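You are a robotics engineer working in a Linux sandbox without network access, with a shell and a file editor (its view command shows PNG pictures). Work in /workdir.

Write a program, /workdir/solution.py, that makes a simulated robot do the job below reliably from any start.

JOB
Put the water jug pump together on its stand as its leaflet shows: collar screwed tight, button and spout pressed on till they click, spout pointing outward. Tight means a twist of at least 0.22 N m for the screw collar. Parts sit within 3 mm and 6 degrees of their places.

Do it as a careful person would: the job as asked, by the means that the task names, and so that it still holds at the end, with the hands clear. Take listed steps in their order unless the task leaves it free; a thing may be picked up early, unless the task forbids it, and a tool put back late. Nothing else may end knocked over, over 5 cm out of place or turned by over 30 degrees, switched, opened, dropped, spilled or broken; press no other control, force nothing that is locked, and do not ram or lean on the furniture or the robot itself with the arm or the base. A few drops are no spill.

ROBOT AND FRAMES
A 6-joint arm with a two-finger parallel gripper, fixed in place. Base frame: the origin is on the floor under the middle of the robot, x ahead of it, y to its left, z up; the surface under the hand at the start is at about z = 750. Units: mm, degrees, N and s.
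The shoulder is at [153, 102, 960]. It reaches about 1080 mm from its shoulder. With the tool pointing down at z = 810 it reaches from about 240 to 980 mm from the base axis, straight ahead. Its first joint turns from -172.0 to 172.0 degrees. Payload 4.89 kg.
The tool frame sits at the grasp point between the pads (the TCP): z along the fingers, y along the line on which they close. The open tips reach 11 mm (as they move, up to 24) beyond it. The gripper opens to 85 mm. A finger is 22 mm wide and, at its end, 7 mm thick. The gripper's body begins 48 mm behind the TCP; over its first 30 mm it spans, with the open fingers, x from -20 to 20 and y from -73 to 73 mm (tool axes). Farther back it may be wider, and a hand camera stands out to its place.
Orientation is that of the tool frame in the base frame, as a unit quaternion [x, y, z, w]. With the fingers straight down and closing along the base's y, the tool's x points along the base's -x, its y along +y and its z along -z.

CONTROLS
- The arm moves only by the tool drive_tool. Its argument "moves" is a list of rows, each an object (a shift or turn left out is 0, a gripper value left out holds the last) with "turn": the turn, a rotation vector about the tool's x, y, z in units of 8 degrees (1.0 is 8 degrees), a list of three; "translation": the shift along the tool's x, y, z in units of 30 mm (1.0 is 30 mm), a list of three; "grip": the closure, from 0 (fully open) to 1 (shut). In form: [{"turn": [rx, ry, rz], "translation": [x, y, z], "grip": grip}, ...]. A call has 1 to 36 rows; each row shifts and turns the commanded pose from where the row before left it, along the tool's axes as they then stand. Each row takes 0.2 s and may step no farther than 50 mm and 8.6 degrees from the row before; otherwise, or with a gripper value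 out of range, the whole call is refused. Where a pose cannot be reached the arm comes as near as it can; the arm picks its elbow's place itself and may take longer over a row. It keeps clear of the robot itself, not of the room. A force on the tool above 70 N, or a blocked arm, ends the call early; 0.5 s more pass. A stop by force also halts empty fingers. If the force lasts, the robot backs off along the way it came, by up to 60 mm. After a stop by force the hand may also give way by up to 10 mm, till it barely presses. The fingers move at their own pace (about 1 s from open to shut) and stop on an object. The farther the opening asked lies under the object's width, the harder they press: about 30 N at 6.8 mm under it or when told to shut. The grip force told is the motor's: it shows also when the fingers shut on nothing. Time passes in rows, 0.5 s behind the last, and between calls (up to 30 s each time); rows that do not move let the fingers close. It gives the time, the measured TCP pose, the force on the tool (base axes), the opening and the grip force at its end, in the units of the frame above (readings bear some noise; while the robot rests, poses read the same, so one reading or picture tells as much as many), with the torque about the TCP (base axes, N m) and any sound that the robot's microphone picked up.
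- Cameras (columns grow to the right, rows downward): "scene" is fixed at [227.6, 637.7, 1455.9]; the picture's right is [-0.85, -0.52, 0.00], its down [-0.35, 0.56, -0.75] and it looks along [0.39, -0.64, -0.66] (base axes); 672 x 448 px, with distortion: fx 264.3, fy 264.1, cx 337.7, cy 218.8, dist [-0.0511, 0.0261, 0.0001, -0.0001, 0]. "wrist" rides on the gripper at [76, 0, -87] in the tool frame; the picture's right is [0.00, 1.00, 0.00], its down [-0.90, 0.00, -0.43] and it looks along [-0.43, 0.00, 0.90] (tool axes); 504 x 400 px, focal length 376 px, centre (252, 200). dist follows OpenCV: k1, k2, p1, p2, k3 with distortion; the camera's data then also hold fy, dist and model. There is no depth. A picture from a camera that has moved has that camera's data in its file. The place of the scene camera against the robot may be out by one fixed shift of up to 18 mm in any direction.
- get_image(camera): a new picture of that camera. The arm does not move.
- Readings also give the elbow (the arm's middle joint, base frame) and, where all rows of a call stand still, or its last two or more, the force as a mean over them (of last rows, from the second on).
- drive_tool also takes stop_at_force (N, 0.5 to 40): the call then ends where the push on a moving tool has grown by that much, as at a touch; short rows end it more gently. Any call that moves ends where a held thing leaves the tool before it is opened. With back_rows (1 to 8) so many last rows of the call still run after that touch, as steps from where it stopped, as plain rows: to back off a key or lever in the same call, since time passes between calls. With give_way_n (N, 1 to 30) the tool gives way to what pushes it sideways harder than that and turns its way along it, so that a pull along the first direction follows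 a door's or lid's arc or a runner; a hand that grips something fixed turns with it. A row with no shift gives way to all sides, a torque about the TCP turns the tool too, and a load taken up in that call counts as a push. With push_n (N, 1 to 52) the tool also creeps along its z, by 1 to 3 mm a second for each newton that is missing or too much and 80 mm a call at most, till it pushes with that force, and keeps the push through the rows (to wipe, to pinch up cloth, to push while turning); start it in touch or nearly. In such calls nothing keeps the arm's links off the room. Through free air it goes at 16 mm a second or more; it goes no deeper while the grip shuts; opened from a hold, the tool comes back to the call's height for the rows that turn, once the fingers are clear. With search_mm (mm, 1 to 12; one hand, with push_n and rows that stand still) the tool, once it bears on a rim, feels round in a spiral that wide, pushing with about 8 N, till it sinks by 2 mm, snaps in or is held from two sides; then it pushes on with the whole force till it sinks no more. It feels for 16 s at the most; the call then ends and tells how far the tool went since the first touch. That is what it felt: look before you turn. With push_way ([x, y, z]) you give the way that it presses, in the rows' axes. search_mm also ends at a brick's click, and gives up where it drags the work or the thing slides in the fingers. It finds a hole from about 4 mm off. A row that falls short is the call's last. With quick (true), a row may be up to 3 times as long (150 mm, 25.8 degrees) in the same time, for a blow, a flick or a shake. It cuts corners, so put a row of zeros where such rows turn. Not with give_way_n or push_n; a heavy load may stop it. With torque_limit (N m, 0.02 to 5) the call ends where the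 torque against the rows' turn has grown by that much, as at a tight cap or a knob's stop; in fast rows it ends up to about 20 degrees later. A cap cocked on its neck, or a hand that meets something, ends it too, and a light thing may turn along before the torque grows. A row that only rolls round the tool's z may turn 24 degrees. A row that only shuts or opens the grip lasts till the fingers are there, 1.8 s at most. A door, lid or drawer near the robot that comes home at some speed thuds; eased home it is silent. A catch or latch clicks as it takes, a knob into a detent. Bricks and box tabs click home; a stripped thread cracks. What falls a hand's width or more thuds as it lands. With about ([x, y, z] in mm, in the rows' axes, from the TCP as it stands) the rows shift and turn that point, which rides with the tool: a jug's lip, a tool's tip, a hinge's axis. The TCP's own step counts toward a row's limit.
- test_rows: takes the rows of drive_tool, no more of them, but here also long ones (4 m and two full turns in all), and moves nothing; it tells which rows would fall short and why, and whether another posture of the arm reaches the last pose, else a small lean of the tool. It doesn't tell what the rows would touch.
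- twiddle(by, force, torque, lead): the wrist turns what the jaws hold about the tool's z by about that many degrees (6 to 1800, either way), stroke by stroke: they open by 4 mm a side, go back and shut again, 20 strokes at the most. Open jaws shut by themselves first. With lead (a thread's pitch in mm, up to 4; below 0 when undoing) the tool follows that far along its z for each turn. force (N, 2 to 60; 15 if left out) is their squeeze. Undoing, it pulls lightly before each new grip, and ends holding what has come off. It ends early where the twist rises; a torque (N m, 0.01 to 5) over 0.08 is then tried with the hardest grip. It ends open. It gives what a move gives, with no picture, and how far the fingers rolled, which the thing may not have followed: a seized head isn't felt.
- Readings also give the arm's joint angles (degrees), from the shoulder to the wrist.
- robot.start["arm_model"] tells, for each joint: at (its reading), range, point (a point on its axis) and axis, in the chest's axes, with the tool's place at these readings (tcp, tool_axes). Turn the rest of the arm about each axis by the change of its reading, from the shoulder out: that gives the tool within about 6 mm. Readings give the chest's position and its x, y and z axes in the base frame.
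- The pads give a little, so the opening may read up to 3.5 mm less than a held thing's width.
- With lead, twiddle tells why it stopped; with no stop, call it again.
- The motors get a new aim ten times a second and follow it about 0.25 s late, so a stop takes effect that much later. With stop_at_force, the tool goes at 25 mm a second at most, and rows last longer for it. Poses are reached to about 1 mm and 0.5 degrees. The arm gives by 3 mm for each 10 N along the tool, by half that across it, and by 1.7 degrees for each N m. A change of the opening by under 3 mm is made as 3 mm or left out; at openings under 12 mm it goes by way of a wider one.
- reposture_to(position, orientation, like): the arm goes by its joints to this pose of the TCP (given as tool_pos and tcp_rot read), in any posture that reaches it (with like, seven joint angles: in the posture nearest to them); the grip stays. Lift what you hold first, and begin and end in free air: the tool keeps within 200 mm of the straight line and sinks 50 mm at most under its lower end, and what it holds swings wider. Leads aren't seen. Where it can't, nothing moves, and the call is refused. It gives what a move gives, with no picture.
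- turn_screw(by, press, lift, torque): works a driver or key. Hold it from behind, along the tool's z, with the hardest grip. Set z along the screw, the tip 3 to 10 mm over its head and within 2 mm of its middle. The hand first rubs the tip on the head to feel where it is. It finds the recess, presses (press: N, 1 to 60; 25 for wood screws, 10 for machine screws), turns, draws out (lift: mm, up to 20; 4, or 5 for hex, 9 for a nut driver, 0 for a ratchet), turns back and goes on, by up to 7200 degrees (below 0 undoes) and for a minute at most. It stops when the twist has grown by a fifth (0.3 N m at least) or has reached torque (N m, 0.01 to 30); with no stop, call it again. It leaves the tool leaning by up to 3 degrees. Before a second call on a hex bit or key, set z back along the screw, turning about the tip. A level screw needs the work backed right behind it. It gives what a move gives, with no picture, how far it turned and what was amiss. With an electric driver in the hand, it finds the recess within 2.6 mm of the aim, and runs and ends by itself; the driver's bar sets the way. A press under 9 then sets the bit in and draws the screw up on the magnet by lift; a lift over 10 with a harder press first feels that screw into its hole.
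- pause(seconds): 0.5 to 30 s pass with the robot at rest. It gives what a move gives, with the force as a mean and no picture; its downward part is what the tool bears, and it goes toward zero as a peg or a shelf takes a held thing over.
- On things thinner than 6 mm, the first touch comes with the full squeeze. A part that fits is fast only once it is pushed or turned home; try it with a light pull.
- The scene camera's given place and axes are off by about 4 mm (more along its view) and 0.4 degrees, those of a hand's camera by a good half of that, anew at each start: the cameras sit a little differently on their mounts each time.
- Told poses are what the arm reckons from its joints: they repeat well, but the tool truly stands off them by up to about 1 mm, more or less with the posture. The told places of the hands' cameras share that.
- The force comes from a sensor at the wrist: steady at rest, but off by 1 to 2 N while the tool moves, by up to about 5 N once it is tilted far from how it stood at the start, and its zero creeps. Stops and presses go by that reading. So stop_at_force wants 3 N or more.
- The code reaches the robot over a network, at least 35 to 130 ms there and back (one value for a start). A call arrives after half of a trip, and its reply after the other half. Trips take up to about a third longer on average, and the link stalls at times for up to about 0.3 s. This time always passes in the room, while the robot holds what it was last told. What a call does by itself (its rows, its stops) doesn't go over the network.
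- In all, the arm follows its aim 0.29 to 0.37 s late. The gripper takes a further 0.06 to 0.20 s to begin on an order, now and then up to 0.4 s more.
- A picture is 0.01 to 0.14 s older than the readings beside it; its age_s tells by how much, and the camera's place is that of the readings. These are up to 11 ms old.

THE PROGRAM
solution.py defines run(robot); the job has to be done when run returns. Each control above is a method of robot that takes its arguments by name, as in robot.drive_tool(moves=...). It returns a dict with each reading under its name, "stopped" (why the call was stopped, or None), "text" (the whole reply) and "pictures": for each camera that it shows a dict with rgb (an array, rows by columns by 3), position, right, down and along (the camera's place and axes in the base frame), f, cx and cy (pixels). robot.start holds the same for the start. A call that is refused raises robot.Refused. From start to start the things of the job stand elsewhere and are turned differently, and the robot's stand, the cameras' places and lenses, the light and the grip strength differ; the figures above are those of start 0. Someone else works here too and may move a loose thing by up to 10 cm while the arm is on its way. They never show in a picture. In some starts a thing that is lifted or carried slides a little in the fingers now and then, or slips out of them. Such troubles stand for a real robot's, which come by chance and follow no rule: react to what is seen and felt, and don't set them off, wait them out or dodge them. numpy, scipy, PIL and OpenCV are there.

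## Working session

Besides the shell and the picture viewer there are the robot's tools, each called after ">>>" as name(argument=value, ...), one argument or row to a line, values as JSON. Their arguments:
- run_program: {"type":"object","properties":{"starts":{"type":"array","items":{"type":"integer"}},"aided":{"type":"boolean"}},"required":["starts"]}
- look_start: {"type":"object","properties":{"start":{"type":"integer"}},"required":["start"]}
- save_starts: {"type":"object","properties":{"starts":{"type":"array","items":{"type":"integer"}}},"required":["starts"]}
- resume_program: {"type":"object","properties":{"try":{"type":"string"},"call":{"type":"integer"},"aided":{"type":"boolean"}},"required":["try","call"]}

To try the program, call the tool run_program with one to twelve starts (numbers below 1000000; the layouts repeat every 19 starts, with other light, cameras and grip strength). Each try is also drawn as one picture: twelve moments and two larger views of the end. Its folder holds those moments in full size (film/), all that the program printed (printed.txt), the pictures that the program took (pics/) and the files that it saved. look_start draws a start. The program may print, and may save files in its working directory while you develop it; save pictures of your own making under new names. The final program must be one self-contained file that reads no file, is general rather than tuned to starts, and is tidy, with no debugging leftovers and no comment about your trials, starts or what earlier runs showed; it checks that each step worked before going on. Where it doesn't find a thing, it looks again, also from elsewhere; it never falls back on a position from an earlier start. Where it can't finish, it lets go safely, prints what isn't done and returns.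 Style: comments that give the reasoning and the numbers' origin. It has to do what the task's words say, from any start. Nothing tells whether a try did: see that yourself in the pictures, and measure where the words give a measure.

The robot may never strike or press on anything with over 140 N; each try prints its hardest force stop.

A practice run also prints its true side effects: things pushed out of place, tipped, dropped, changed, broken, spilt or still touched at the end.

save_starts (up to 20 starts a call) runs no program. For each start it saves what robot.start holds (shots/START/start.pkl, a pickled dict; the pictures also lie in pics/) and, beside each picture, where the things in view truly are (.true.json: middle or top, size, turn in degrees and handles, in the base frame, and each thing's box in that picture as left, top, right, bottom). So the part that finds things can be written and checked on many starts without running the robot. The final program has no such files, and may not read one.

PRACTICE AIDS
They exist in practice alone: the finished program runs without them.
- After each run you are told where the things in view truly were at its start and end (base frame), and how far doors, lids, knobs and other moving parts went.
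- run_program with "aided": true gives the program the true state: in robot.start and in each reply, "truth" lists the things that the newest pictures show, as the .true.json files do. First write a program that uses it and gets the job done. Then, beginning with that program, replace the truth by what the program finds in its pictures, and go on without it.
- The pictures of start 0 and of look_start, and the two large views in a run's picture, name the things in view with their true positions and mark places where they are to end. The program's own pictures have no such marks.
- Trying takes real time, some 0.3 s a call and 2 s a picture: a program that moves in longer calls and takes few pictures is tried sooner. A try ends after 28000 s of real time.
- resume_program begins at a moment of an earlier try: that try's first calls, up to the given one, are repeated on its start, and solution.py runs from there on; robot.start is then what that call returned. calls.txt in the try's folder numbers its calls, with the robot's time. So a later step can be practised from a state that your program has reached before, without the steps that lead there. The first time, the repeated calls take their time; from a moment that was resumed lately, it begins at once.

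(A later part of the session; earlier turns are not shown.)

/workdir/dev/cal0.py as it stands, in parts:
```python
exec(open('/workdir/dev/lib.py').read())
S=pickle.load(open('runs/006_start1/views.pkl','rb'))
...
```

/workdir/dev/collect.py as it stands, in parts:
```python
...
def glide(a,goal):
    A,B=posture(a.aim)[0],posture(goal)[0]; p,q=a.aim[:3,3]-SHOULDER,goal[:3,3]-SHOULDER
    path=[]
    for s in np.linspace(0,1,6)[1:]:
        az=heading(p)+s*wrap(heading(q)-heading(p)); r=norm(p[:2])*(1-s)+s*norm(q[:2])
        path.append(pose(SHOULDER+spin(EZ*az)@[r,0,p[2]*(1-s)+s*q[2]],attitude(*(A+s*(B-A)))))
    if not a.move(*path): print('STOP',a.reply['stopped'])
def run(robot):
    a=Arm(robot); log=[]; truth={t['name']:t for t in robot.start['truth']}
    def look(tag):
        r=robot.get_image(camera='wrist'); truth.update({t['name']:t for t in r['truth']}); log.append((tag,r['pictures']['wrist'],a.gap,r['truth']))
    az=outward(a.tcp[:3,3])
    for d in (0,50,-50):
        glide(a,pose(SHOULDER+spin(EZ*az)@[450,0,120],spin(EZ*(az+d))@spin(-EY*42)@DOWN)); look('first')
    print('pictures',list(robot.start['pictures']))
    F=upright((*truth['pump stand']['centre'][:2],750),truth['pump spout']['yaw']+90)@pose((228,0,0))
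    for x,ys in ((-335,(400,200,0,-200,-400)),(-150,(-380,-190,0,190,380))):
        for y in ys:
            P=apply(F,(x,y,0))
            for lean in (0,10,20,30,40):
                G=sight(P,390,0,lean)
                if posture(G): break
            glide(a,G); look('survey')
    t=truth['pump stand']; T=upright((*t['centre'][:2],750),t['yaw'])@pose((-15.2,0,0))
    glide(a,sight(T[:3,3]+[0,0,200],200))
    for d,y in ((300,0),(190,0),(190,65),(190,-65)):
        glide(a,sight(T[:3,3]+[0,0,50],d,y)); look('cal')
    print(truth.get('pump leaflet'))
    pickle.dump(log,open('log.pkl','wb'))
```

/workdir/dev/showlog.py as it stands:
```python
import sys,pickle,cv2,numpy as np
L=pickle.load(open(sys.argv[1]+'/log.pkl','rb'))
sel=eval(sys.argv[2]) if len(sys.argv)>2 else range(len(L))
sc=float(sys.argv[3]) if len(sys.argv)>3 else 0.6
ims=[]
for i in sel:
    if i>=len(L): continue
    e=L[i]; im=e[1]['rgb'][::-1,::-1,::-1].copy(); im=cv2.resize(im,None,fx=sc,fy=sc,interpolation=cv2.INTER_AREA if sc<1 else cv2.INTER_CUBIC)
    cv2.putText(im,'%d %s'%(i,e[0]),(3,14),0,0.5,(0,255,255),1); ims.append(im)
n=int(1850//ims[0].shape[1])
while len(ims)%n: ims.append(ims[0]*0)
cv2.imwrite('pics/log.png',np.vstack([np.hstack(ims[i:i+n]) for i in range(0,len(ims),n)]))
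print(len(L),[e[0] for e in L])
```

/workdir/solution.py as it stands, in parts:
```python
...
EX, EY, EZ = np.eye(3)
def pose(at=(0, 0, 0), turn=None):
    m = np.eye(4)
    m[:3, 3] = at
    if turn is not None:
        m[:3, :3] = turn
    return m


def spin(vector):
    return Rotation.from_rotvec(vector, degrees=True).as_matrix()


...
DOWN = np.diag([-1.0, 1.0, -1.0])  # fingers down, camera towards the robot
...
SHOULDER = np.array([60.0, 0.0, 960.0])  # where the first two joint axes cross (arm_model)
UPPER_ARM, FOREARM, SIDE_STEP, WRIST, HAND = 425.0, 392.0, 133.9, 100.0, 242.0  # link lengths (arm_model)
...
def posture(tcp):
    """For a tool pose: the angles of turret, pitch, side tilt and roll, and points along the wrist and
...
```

>>> run_program(
  starts=[19,20,21],
  aided=true,
)

```text
start 19: the program ran to its end; ended at 47 s after 35 calls; force stops 0; side effects: none; picture: runs/021_start19/film.png
truly, at the start (base frame, mm): pump stand middle [641.0, -75.0, 790.0], turned -71.0 degrees; neck bung middle [615.0, 273.0, 762.0], turned 123.0 degrees; pump body middle [733.0, 245.0, 787.0], turned 148.0 degrees; riser tube middle [626.0, 349.0, 784.0], turned -124.0 degrees; valve ring middle [563.0, 118.0, 765.0], turned -31.0 degrees; pump spring middle [478.0, 191.0, 782.0], turned -27.0 degrees; pump bellows middle [587.0, -401.0, 790.0], turned 161.0 degrees; screw collar middle [745.0, -361.0, 766.0], turned -79.0 degrees; press button middle [468.0, -260.0, 759.0], turned -175.0 degrees; pump spout middle [688.0, -345.0, 808.0], turned -85.0 degrees; spout board middle [630.0, -315.0, 764.0], turned -85.0 degrees
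truly, at the end (base frame, mm): pump stand middle [641.0, -75.0, 790.0], turned -71.0 degrees; neck bung middle [615.0, 273.0, 762.0], turned 123.0 degrees; pump body middle [733.0, 245.0, 787.0], turned 148.0 degrees; riser tube middle [626.0, 349.0, 784.0], turned -124.0 degrees; valve ring middle [563.0, 118.0, 765.0], turned -31.0 degrees; pump spring middle [478.0, 191.0, 782.0], turned -27.0 degrees; pump bellows middle [587.0, -401.0, 790.0], turned 161.0 degrees; screw collar middle [745.0, -361.0, 766.0], turned -79.0 degrees; press button middle [468.0, -260.0, 759.0], turned -175.0 degrees; pump spout middle [688.0, -345.0, 808.0], turned -85.0 degrees; pump leaflet middle [875.0, -61.0, 883.0], turned -92.0 degrees; pump parts board middle [636.0, 159.0, 770.0], turned -90.0 degrees; spout board middle [630.0, -315.0, 764.0], turned -85.0 degrees
pictures ['scene', 'wrist']
{'name': 'pump leaflet', 'centre': [875.0, -61.0, 883.0], 'size': [420.0, 193.0, 265.0], 'yaw': -92.0, 'tilt': 0, 'foot_top_z': [750.0, 1015.0]}

start 20: the program ran to its end; ended at 44 s after 35 calls; force stops 0; side effects: none; picture: runs/021_start20/film.png
truly, at the start (base frame, mm): pump stand middle [686.0, 79.0, 790.0], turned -98.0 degrees; neck bung middle [527.0, 85.0, 758.0], turned 107.0 degrees; pump body middle [650.0, 384.0, 786.0], turned 101.0 degrees; riser tube middle [555.0, 217.0, 784.0], turned 100.0 degrees; valve ring middle [497.0, 237.0, 757.0], turned 24.0 degrees; pump spring middle [895.0, 406.0, 782.0], turned 128.0 degrees; pump bellows middle [483.0, -38.0, 782.0], turned 11.0 degrees; screw collar middle [651.0, -294.0, 764.0], turned 93.0 degrees; press button middle [891.0, -312.0, 759.0], turned -65.0 degrees; pump spout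 middle [712.0, -207.0, 808.0], turned -93.0 degrees; pump parts board middle [665.0, 315.0, 770.0], turned -90.0 degrees
truly, at the end (base frame, mm): pump stand middle [686.0, 79.0, 790.0], turned -98.0 degrees; neck bung middle [527.0, 85.0, 758.0], turned 107.0 degrees; pump body middle [650.0, 384.0, 786.0], turned 101.0 degrees; riser tube middle [555.0, 217.0, 784.0], turned 100.0 degrees; valve ring middle [497.0, 237.0, 757.0], turned 24.0 degrees; pump spring middle [895.0, 406.0, 782.0], turned 128.0 degrees; pump bellows middle [483.0, -38.0, 782.0], turned 11.0 degrees; screw collar middle [651.0, -294.0, 764.0], turned 93.0 degrees; press button middle [891.0, -312.0, 759.0], turned -65.0 degrees; pump spout middle [712.0, -207.0, 808.0], turned -93.0 degrees; pump leaflet middle [893.0, 69.0, 883.0], turned -90.0 degrees; pump parts board middle [665.0, 315.0, 770.0], turned -90.0 degrees; spout board middle [659.0, -170.0, 764.0], turned -93.0 degrees
pictures ['scene', 'wrist']
{'name': 'pump leaflet', 'centre': [893.0, 69.0, 883.0], 'size': [420.0, 193.0, 265.0], 'yaw': -90.0, 'tilt': 0, 'foot_top_z': [750.0, 1015.0]}

start 21: the program ran to its end; ended at 44 s after 35 calls; force stops 0; side effects: none; picture: runs/021_start21/film.png
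truly, at the start (base frame, mm): pump stand middle [700.0, -170.0, 790.0], turned -95.0 degrees; neck bung middle [537.0, -12.0, 758.0], turned -179.0 degrees; pump body middle [612.0, 182.0, 780.0], turned 160.0 degrees; riser tube middle [823.0, 208.0, 784.0], turned -16.0 degrees; valve ring middle [746.0, 156.0, 765.0], turned -24.0 degrees; pump spring middle [821.0, 40.0, 790.0], turned -46.0 degrees; pump bellows middle [678.0, -424.0, 790.0], turned -154.0 degrees; screw collar middle [544.0, -424.0, 760.0], turned -173.0 degrees; press button middle [674.0, -514.0, 767.0], turned -15.0 degrees; pump spout middle [770.0, -449.0, 808.0], turned -90.0 degrees
truly, at the end (base frame, mm): pump stand middle [635.0, -146.0, 790.0], turned -90.0 degrees; neck bung middle [537.0, -12.0, 758.0], turned -179.0 degrees; pump body middle [612.0, 182.0, 780.0], turned 160.0 degrees; riser tube middle [823.0, 208.0, 784.0], turned -16.0 degrees; valve ring middle [746.0, 156.0, 765.0], turned -24.0 degrees; pump spring middle [821.0, 40.0, 790.0], turned -46.0 degrees; pump bellows middle [678.0, -424.0, 790.0], turned -154.0 degrees; screw collar middle [544.0, -424.0, 760.0], turned -173.0 degrees; press button middle [674.0, -514.0, 767.0], turned -15.0 degrees; pump spout middle [770.0, -449.0, 808.0], turned -90.0 degrees; pump leaflet middle [967.0, -185.0, 883.0], turned -93.0 degrees; pump parts board middle [724.0, 76.0, 770.0], turned -91.0 degrees; spout board middle [715.0, -415.0, 764.0], turned -90.0 degrees
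pictures ['scene', 'wrist']
{'name': 'pump leaflet', 'centre': [967.0, -185.0, 883.0], 'size': [420.0, 193.0, 265.0], 'yaw': -93.0, 'tilt': 0, 'foot_top_z': [750.0, 1015.0]}
```

```bash
cd /workdir; python dev/showlog.py runs/021_start19 "range(17)" 0.6
```

```text
17 ['first', 'first', 'first', 'survey', 'survey', 'survey', 'survey', 'survey', 'survey', 'survey', 'survey', 'survey', 'survey', 'cal', 'cal', 'cal', 'cal']
```

View /workdir/pics/log.png

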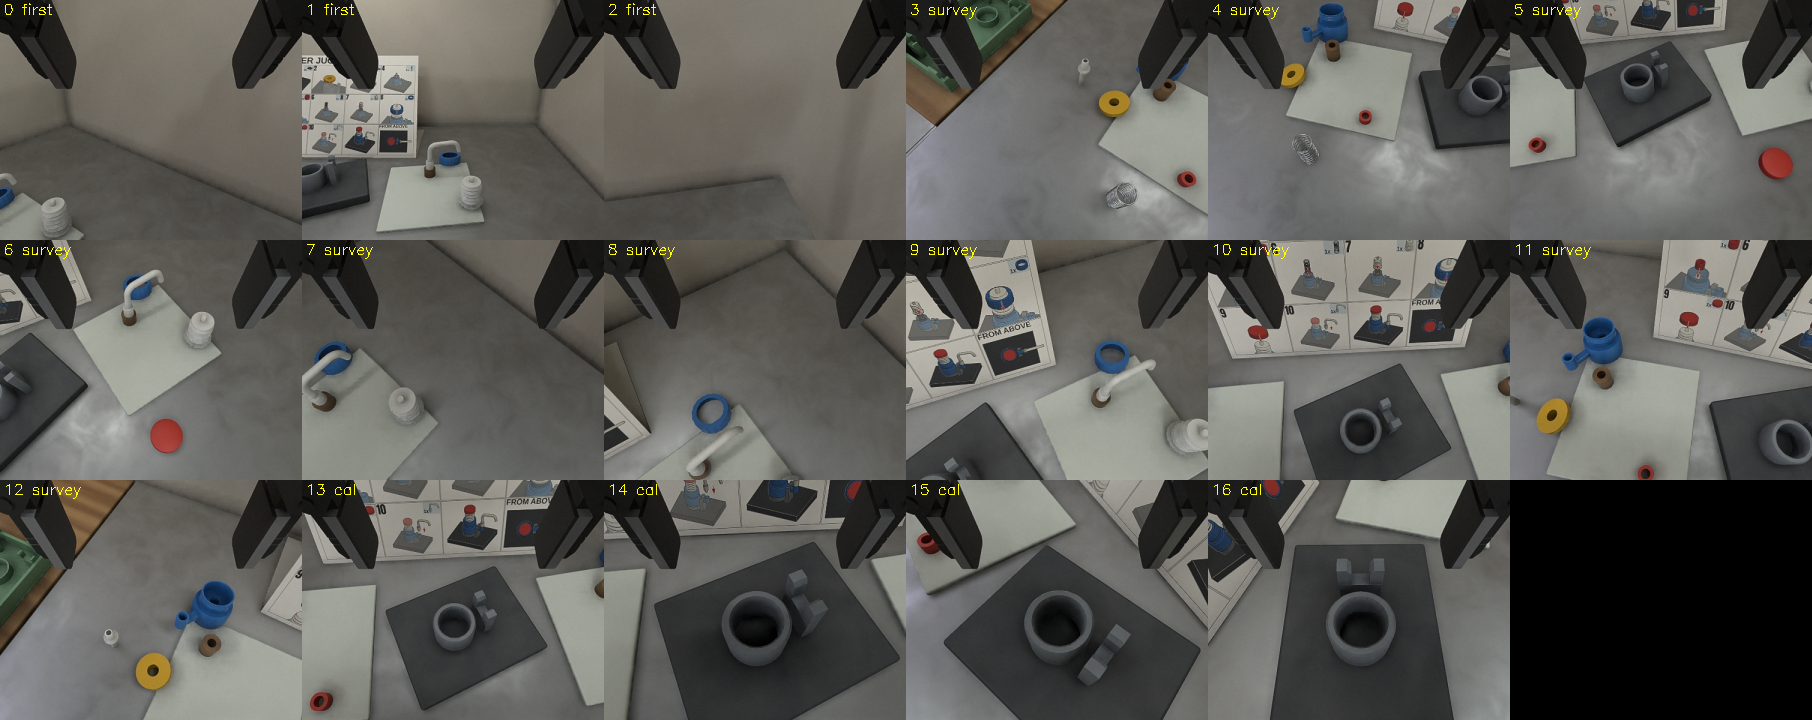

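```bash
cd /workdir; python - <<'E'
exec(open('/workdir/dev/lib.py').read())
for d in (0,45,-45,90,-90):
  for r0 in (330,):
    G=pose(SHOULDER+[r0,0,290],spin(EZ*(d))@spin(-EY*50)@DOWN)@pose((0,0,HAND))
    r=posture(G); print(d,G[:3,3],r[0] if r else None)
s=open('dev/collect.py').read()
a=s.index("    for d in (0,50,-50):"); b=s.index("    F=upright")
s=s[:a]+'''    for d in (0,-45,-90,45,90):
        glide(a,pose(SHOULDER+spin(EZ*az)@[330,0,290],spin(EZ*(az+d))@spin(-EY*50)@DOWN)@pose((0,0,HAND))); look('first')
'''+s[b:]
open('dev/collect.py','w').write(s)
E
cat src/[a-f]_*.py dev/collect.py > solution.py
```

```text
0 [ 575.38    0.   1094.45] [-23.94  47.45  18.11 -15.93]
45 [ 521.09  131.09 1094.45] [-23.94  23.18  45.63 -59.07]
-45 [ 521.09 -131.09 1094.45] [-23.94  48.04 -15.98  13.9 ]
90 [ 390.    185.38 1094.45] [ -23.94  -25.81   44.44 -124.63]
-90 [ 390.   -185.38 1094.45] [-23.94  25.81 -44.44  55.37]
```

>>> run_program(
  starts=[38,39,40,41,42,43,44,45,46,47],
  aided=true,
)

```text
start 38: the program ran to its end; ended at 52 s after 39 calls; force stops 0; side effects: none; picture: runs/022_start38/film.png
truly, at the start (base frame, mm): pump stand middle [641.0, -75.0, 790.0], turned -71.0 degrees; neck bung middle [615.0, 273.0, 762.0], turned 123.0 degrees; pump body middle [733.0, 245.0, 787.0], turned 148.0 degrees; riser tube middle [626.0, 349.0, 784.0], turned -124.0 degrees; valve ring middle [563.0, 118.0, 765.0], turned -31.0 degrees; pump spring middle [478.0, 191.0, 782.0], turned -27.0 degrees; pump bellows middle [587.0, -400.0, 790.0], turned 161.0 degrees; screw collar middle [746.0, -361.0, 766.0], turned -79.0 degrees; press button middle [468.0, -260.0, 759.0], turned -175.0 degrees; pump spout middle [688.0, -345.0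, 808.0], turned -85.0 degrees; pump parts board middle [636.0, 159.0, 770.0], turned -90.0 degrees; pump leaflet middle [875.0, -60.0, 883.0], turned -92.0 degrees; spout board middle [630.0, -315.0, 764.0], turned -85.0 degrees
truly, at the end (base frame, mm): pump stand middle [641.0, -75.0, 790.0], turned -71.0 degrees; neck bung middle [615.0, 273.0, 762.0], turned 123.0 degrees; pump body middle [733.0, 245.0, 787.0], turned 148.0 degrees; riser tube middle [626.0, 349.0, 784.0], turned -124.0 degrees; valve ring middle [563.0, 118.0, 765.0], turned -31.0 degrees; pump spring middle [478.0, 191.0, 782.0], turned -27.0 degrees; pump bellows middle [587.0, -400.0, 790.0], turned 161.0 degrees; screw collar middle [746.0, -361.0, 766.0], turned -79.0 degrees; press button middle [468.0, -260.0, 759.0], turned -175.0 degrees; pump spout middle [688.0, -345.0, 808.0], turned -85.0 degrees; pump leaflet middle [875.0, -60.0, 883.0], turned -92.0 degrees; pump parts board middle [636.0, 159.0, 770.0], turned -90.0 degrees; spout board middle [630.0, -315.0, 764.0], turned -85.0 degrees
{'name': 'pump leaflet', 'centre': [875.0, -60.0, 883.0], 'size': [420.0, 193.0, 265.0], 'yaw': -92.0, 'tilt': 0, 'foot_top_z': [750.0, 1015.0]}

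start 39: the program ran to its end; ended at 50 s after 39 calls; force stops 0; side effects: none; picture: runs/022_start39/film.png
truly, at the start (base frame, mm): pump stand middle [686.0, 79.0, 790.0], turned -98.0 degrees; neck bung middle [527.0, 85.0, 758.0], turned 107.0 degrees; pump body middle [650.0, 383.0, 786.0], turned 101.0 degrees; riser tube middle [555.0, 217.0, 784.0], turned 100.0 degrees; valve ring middle [497.0, 236.0, 757.0], turned 24.0 degrees; pump spring middle [895.0, 406.0, 782.0], turned 128.0 degrees; pump bellows middle [483.0, -38.0, 782.0], turned 11.0 degrees; screw collar middle [651.0, -294.0, 764.0], turned 93.0 degrees; press button middle [891.0, -312.0, 759.0], turned -65.0 degrees; pump spout middle [712.0, -207.0, 808.0], turned -93.0 degrees; pump parts board middle [665.0, 315.0, 770.0], turned -90.0 degrees; pump leaflet middle [893.0, 68.0, 883.0], turned -90.0 degrees
truly, at the end (base frame, mm): pump stand middle [686.0, 79.0, 790.0], turned -98.0 degrees; neck bung middle [527.0, 85.0, 758.0], turned 107.0 degrees; pump body middle [650.0, 383.0, 786.0], turned 101.0 degrees; riser tube middle [555.0, 217.0, 784.0], turned 100.0 degrees; valve ring middle [497.0, 236.0, 757.0], turned 24.0 degrees; pump spring middle [895.0, 406.0, 782.0], turned 128.0 degrees; pump bellows middle [483.0, -38.0, 782.0], turned 11.0 degrees; screw collar middle [651.0, -294.0, 764.0], turned 93.0 degrees; press button middle [891.0, -312.0, 759.0], turned -65.0 degrees; pump spout middle [712.0, -207.0, 808.0], turned -93.0 degrees; pump leaflet middle [893.0, 68.0, 883.0], turned -90.0 degrees; pump parts board middle [665.0, 315.0, 770.0], turned -90.0 degrees; spout board middle [659.0, -170.0, 764.0], turned -93.0 degrees
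{'name': 'pump leaflet', 'centre': [893.0, 68.0, 883.0], 'size': [420.0, 193.0, 265.0], 'yaw': -90.0, 'tilt': 0, 'foot_top_z': [750.0, 1015.0]}

start 40: the program ran to its end; ended at 49 s after 39 calls; force stops 0; side effects: none; picture: runs/022_start40/film.png
truly, at the start (base frame, mm): pump stand middle [700.0, -170.0, 790.0], turned -95.0 degrees; neck bung middle [537.0, -13.0, 758.0], turned -179.0 degrees; pump body middle [612.0, 182.0, 780.0], turned 160.0 degrees; riser tube middle [824.0, 207.0, 784.0], turned -16.0 degrees; valve ring middle [746.0, 155.0, 765.0], turned -24.0 degrees; pump spring middle [821.0, 39.0, 790.0], turned -46.0 degrees; pump bellows middle [678.0, -424.0, 790.0], turned -154.0 degrees; screw collar middle [544.0, -425.0, 760.0], turned -173.0 degrees; press button middle [674.0, -514.0, 767.0], turned -15.0 degrees; pump spout middle [770.0, -449.0, 808.0], turned -90.0 degrees; spout board middle [715.0, -415.0, 764.0], turned -90.0 degrees
truly, at the end (base frame, mm): pump stand middle [700.0, -170.0, 790.0], turned -95.0 degrees; neck bung middle [537.0, -13.0, 758.0], turned -179.0 degrees; pump body middle [612.0, 182.0, 780.0], turned 160.0 degrees; riser tube middle [824.0, 207.0, 784.0], turned -16.0 degrees; valve ring middle [746.0, 155.0, 765.0], turned -24.0 degrees; pump spring middle [821.0, 39.0, 790.0], turned -46.0 degrees; pump bellows middle [678.0, -424.0, 790.0], turned -154.0 degrees; screw collar middle [544.0, -425.0, 760.0], turned -173.0 degrees; press button middle [674.0, -514.0, 767.0], turned -15.0 degrees; pump spout middle [770.0, -449.0, 808.0], turned -90.0 degrees; pump leaflet middle [967.0, -185.0, 883.0], turned -93.0 degrees; pump parts board middle [724.0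, 75.0, 770.0], turned -91.0 degrees; spout board middle [715.0, -415.0, 764.0], turned -90.0 degrees
{'name': 'pump leaflet', 'centre': [967.0, -185.0, 883.0], 'size': [420.0, 193.0, 265.0], 'yaw': -93.0, 'tilt': 0, 'foot_top_z': [750.0, 1015.0]}

start 41: the program ran to its end; ended at 52 s after 39 calls; force stops 0; side effects: none; picture: runs/022_start41/film.png
truly, at the start (base frame, mm): pump stand middle [650.0, 76.0, 790.0], turned -87.0 degrees; neck bung middle [510.0, 392.0, 764.0], turned -143.0 degrees; pump body middle [478.0, 281.0, 778.0], turned 7.0 degrees; riser tube middle [812.0, 358.0, 784.0], turned -99.0 degrees; valve ring middle [660.0, 280.0, 765.0], turned 14.0 degrees; pump spring middle [497.0, 65.0, 782.0], turned -138.0 degrees; pump bellows middle [466.0, 142.0, 782.0], turned 23.0 degrees; screw collar middle [529.0, -267.0, 765.0], turned -29.0 degrees; press button middle [440.0, -76.0, 759.0], turned 62.0 degrees; pump spout middle [676.0, -211.0, 808.0], turned -92.0 degrees
truly, at the end (base frame, mm): pump stand middle [650.0, 76.0, 790.0], turned -87.0 degrees; neck bung middle [510.0, 392.0, 764.0], turned -143.0 degrees; pump body middle [478.0, 281.0, 778.0], turned 7.0 degrees; riser tube middle [812.0, 358.0, 784.0], turned -99.0 degrees; valve ring middle [660.0, 280.0, 765.0], turned 14.0 degrees; pump spring middle [497.0, 65.0, 782.0], turned -138.0 degrees; pump bellows middle [466.0, 142.0, 782.0], turned 23.0 degrees; screw collar middle [529.0, -267.0, 765.0], turned -29.0 degrees; press button middle [440.0, -76.0, 759.0], turned 62.0 degrees; pump spout middle [676.0, -211.0, 808.0], turned -92.0 degrees; pump leaflet middle [857.0, 67.0, 883.0], turned -87.0 degrees; pump parts board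 middle [615.0, 315.0, 770.0], turned -90.0 degrees; spout board middle [622.0, -174.0, 764.0], turned -92.0 degrees
{'name': 'pump leaflet', 'centre': [857.0, 67.0, 883.0], 'size': [420.0, 193.0, 265.0], 'yaw': -87.0, 'tilt': 0, 'foot_top_z': [750.0, 1015.0]}

start 42: the program ran to its end; ended at 48 s after 39 calls; force stops 0; side effects: none; picture: runs/022_start42/film.png
truly, at the start (base frame, mm): pump stand middle [694.0, -215.0, 790.0], turned -88.0 degrees; neck bung middle [736.0, 156.0, 758.0], turned -77.0 degrees; pump body middle [529.0, 9.0, 781.0], turned -129.0 degrees; riser tube middle [678.0, -30.0, 792.0], turned 106.0 degrees; valve ring middle [920.0, 41.0, 757.0], turned -105.0 degrees; pump spring middle [508.0, -131.0, 782.0], turned -60.0 degrees; pump bellows middle [548.0, -225.0, 782.0], turned 7.0 degrees; screw collar middle [571.0, -661.0, 760.0], turned 96.0 degrees; press button middle [527.0, -455.0, 759.0], turned -165.0 degrees; pump spout middle [738.0, -470.0, 808.0], turned -88.0 degrees; spout board middle [682.0, -437.0, 764.0], turned -88.0 degrees
truly, at the end (base frame, mm): pump stand middle [694.0, -215.0, 790.0], turned -88.0 degrees; neck bung middle [736.0, 156.0, 758.0], turned -77.0 degrees; pump body middle [529.0, 9.0, 781.0], turned -129.0 degrees; riser tube middle [678.0, -30.0, 792.0], turned 106.0 degrees; valve ring middle [920.0, 41.0, 757.0], turned -105.0 degrees; pump spring middle [508.0, -131.0, 782.0], turned -60.0 degrees; pump bellows middle [548.0, -225.0, 782.0], turned 7.0 degrees; screw collar middle [571.0, -661.0, 760.0], turned 96.0 degrees; press button middle [527.0, -455.0, 759.0], turned -165.0 degrees; pump spout middle [738.0, -470.0, 808.0], turned -88.0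 degrees; pump leaflet middle [914.0, -219.0, 883.0], turned -89.0 degrees; spout board middle [682.0, -437.0, 764.0], turned -88.0 degrees; pump parts board middle [665.0, 15.0, 770.0], turned -90.0 degrees
{'name': 'pump leaflet', 'centre': [914.0, -219.0, 883.0], 'size': [420.0, 193.0, 265.0], 'yaw': -89.0, 'tilt': 0, 'foot_top_z': [750.0, 1015.0]}

start 43: the program ran to its end; ended at 54 s after 39 calls; force stops 0; side effects: none; picture: runs/022_start43/film.png
truly, at the start (base frame, mm): pump stand middle [675.0, 45.0, 790.0], turned -90.0 degrees; neck bung middle [719.0, 422.0, 758.0], turned 91.0 degrees; pump body middle [557.0, 233.0, 786.0], turned -174.0 degrees; riser tube middle [558.0, 134.0, 784.0], turned 167.0 degrees; valve ring middle [799.0, 284.0, 757.0], turned -2.0 degrees; pump spring middle [887.0, 324.0, 782.0], turned 142.0 degrees; pump bellows middle [585.0, -286.0, 790.0], turned -16.0 degrees; screw collar middle [541.0, -33.0, 760.0], turned -117.0 degrees; press button middle [850.0, -282.0, 759.0], turned 165.0 degrees; pump spout middle [735.0, -282.0, 808.0], turned -95.0 degrees; pump parts board middle [665.0, 265.0, 770.0], turned -90.0 degrees
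truly, at the end (base frame, mm): pump stand middle [675.0, 45.0, 790.0], turned -90.0 degrees; neck bung middle [719.0, 422.0, 758.0], turned 91.0 degrees; pump body middle [557.0, 233.0, 786.0], turned -174.0 degrees; riser tube middle [558.0, 134.0, 784.0], turned 167.0 degrees; valve ring middle [799.0, 284.0, 757.0], turned -2.0 degrees; pump spring middle [887.0, 324.0, 782.0], turned 142.0 degrees; pump bellows middle [585.0, -286.0, 790.0], turned -16.0 degrees; screw collar middle [541.0, -33.0, 760.0], turned -117.0 degrees; press button middle [850.0, -282.0, 759.0], turned 165.0 degrees; pump spout middle [735.0, -282.0, 808.0], turned -95.0 degrees; pump leaflet middle [915.0, 14.0, 883.0], turned -87.0 degrees; pump parts board middle [665.0, 265.0, 770.0], turned -90.0 degrees; spout board middle [683.0, -244.0, 764.0], turned -95.0 degrees
{'name': 'pump leaflet', 'centre': [915.0, 14.0, 883.0], 'size': [420.0, 193.0, 265.0], 'yaw': -87.0, 'tilt': 0, 'foot_top_z': [750.0, 1015.0]}

start 44: the program ran to its end; ended at 53 s after 39 calls; force stops 0; side effects: none; picture: runs/022_start44/film.png
truly, at the start (base frame, mm): pump stand middle [742.0, 71.0, 790.0], turned -103.0 degrees; neck bung middle [747.0, 303.0, 766.0], turned -78.0 degrees; pump body middle [644.0, 314.0, 786.0], turned -72.0 degrees; riser tube middle [873.0, 476.0, 784.0], turned -48.0 degrees; valve ring middle [757.0, 219.0, 765.0], turned -38.0 degrees; pump spring middle [937.0, 366.0, 782.0], turned 39.0 degrees; pump bellows middle [815.0, -124.0, 790.0], turned -19.0 degrees; screw collar middle [681.0, -149.0, 768.0], turned -2.0 degrees; press button middle [545.0, -190.0, 759.0], turned 25.0 degrees; pump spout middle [772.0, -216.0, 808.0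], turned -90.0 degrees
truly, at the end (base frame, mm): pump stand middle [742.0, 71.0, 790.0], turned -103.0 degrees; neck bung middle [747.0, 303.0, 766.0], turned -78.0 degrees; pump body middle [644.0, 314.0, 786.0], turned -72.0 degrees; riser tube middle [873.0, 476.0, 784.0], turned -48.0 degrees; valve ring middle [757.0, 219.0, 765.0], turned -38.0 degrees; pump spring middle [937.0, 366.0, 782.0], turned 39.0 degrees; pump bellows middle [815.0, -124.0, 790.0], turned -19.0 degrees; screw collar middle [681.0, -149.0, 768.0], turned -2.0 degrees; press button middle [545.0, -190.0, 759.0], turned 25.0 degrees; pump spout middle [772.0, -216.0, 808.0], turned -90.0 degrees; pump leaflet middle [974.0, 66.0, 883.0], turned -90.0 degrees; pump parts board middle [715.0, 315.0, 770.0], turned -90.0 degrees; spout board middle [717.0, -181.0, 764.0], turned -90.0 degrees
{'name': 'pump leaflet', 'centre': [974.0, 66.0, 883.0], 'size': [420.0, 193.0, 265.0], 'yaw': -90.0, 'tilt': 0, 'foot_top_z': [750.0, 1015.0]}

start 45: the program ran to its end; ended at 51 s after 39 calls; force stops 0; side effects: none; picture: runs/022_start45/film.png
truly, at the start (base frame, mm): pump stand middle [731.0, 333.0, 790.0], turned -37.0 degrees; neck bung middle [503.0, 253.0, 758.0], turned 140.0 degrees; pump body middle [401.0, 464.0, 783.0], turned -61.0 degrees; riser tube middle [493.0, 666.0, 784.0], turned 103.0 degrees; valve ring middle [414.0, 573.0, 757.0], turned 60.0 degrees; pump spring middle [548.0, 523.0, 790.0], turned -59.0 degrees; pump bellows middle [815.0, 75.0, 790.0], turned -155.0 degrees; screw collar middle [744.0, 116.0, 764.0], turned -55.0 degrees; press button middle [604.0, 236.0, 759.0], turned -146.0 degrees; pump spout middle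 [961.0, 149.0, 808.0], turned -40.0 degrees; pump parts board middle [549.0, 478.0, 770.0], turned -49.0 degrees
truly, at the end (base frame, mm): pump stand middle [731.0, 333.0, 790.0], turned -37.0 degrees; neck bung middle [503.0, 253.0, 758.0], turned 140.0 degrees; pump body middle [401.0, 464.0, 783.0], turned -61.0 degrees; riser tube middle [493.0, 666.0, 784.0], turned 103.0 degrees; valve ring middle [414.0, 573.0, 757.0], turned 60.0 degrees; pump spring middle [548.0, 523.0, 790.0], turned -59.0 degrees; pump bellows middle [815.0, 75.0, 790.0], turned -155.0 degrees; screw collar middle [744.0, 116.0, 764.0], turned -55.0 degrees; press button middle [604.0, 236.0, 759.0], turned -146.0 degrees; pump leaflet middle [845.0, 503.0, 883.0], turned -45.0 degrees; pump parts board middle [549.0, 478.0, 770.0], turned -49.0 degrees; spout board middle [899.0, 129.0, 764.0], turned -40.0 degrees
{'name': 'pump leaflet', 'centre': [845.0, 503.0, 883.0], 'size': [420.0, 193.0, 265.0], 'yaw': -45.0, 'tilt': 0, 'foot_top_z': [750.0, 1015.0]}

start 46: the program ran to its end; ended at 49 s after 39 calls; force stops 0; side effects: none; picture: runs/022_start46/film.png
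truly, at the start (base frame, mm): pump stand middle [631.0, -27.0, 790.0], turned -96.0 degrees; neck bung middle [420.0, 189.0, 758.0], turned 9.0 degrees; pump body middle [662.0, 171.0, 786.0], turned 62.0 degrees; riser tube middle [664.0, 301.0, 792.0], turned 39.0 degrees; valve ring middle [549.0, 337.0, 757.0], turned 65.0 degrees; pump spring middle [514.0, 32.0, 782.0], turned -11.0 degrees; pump bellows middle [672.0, -199.0, 790.0], turned 85.0 degrees; screw collar middle [462.0, -265.0, 760.0], turned 167.0 degrees; press button middle [616.0, -325.0, 767.0], turned 73.0 degrees; pump spout middle [691.0, -314.0, 808.0], turned -93.0 degrees; pump parts board middle [629.0, 204.0, 770.0], turned -89.0 degrees; pump leaflet middle [878.0, 3.0, 883.0], turned -91.0 degrees
truly, at the end (base frame, mm): pump stand middle [631.0, -27.0, 790.0], turned -96.0 degrees; neck bung middle [420.0, 189.0, 758.0], turned 9.0 degrees; pump body middle [662.0, 171.0, 786.0], turned 62.0 degrees; riser tube middle [664.0, 301.0, 792.0], turned 39.0 degrees; valve ring middle [549.0, 337.0, 757.0], turned 65.0 degrees; pump spring middle [514.0, 32.0, 782.0], turned -11.0 degrees; pump bellows middle [672.0, -199.0, 790.0], turned 85.0 degrees; screw collar middle [462.0, -265.0, 760.0], turned 167.0 degrees; press button middle [616.0, -325.0, 767.0], turned 73.0 degrees; pump spout middle [691.0, -314.0, 808.0], turned -93.0 degrees; pump leaflet middle [878.0, 3.0, 883.0], turned -91.0 degrees; pump parts board middle [629.0, 204.0, 770.0], turned -89.0 degrees; spout board middle [637.0, -277.0, 764.0], turned -93.0 degrees
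{'name': 'pump leaflet', 'centre': [878.0, 3.0, 883.0], 'size': [420.0, 193.0, 265.0], 'yaw': -91.0, 'tilt': 0, 'foot_top_z': [750.0, 1015.0]}

start 47: the program ran to its end; ended at 51 s after 39 calls; force stops 0; side effects: none; picture: runs/022_start47/film.png
truly, at the start (base frame, mm): pump stand middle [778.0, -16.0, 790.0], turned -99.0 degrees; neck bung middle [939.0, 423.0, 758.0], turned 114.0 degrees; pump body middle [580.0, 246.0, 778.0], turned -114.0 degrees; riser tube middle [644.0, -6.0, 784.0], turned 39.0 degrees; valve ring middle [872.0, 244.0, 762.0], turned 78.0 degrees; pump spring middle [569.0, 96.0, 782.0], turned -178.0 degrees; pump bellows middle [908.0, -256.0, 772.0], turned -92.0 degrees; screw collar middle [527.0, -185.0, 760.0], turned 169.0 degrees; press button middle [701.0, -272.0, 767.0], turned 10.0 degrees; pump spout middle [810.0, -298.0, 808.0], turned -91.0 degrees; spout board middle [756.0, -263.0, 764.0], turned -91.0 degrees
truly, at the end (base frame, mm): pump stand middle [757.0, -37.0, 790.0], turned -98.0 degrees; neck bung middle [939.0, 423.0, 758.0], turned 114.0 degrees; pump body middle [580.0, 246.0, 778.0], turned -114.0 degrees; riser tube middle [644.0, -6.0, 784.0], turned 39.0 degrees; valve ring middle [872.0, 244.0, 762.0], turned 78.0 degrees; pump spring middle [569.0, 96.0, 782.0], turned -178.0 degrees; pump bellows middle [908.0, -256.0, 772.0], turned -92.0 degrees; screw collar middle [527.0, -185.0, 760.0], turned 169.0 degrees; press button middle [701.0, -272.0, 767.0], turned 10.0 degrees; pump spout middle [810.0, -298.0, 808.0], turned -91.0 degrees; pump leaflet middle [1022.0, -44.0, 883.0], turned -87.0 degrees; pump parts board middle [765.0, 215.0, 770.0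], turned -90.0 degrees; spout board middle [756.0, -263.0, 764.0], turned -91.0 degrees
{'name': 'pump leaflet', 'centre': [1022.0, -44.0, 883.0], 'size': [420.0, 193.0, 265.0], 'yaw': -87.0, 'tilt': 0, 'foot_top_z': [750.0, 1015.0]}
```

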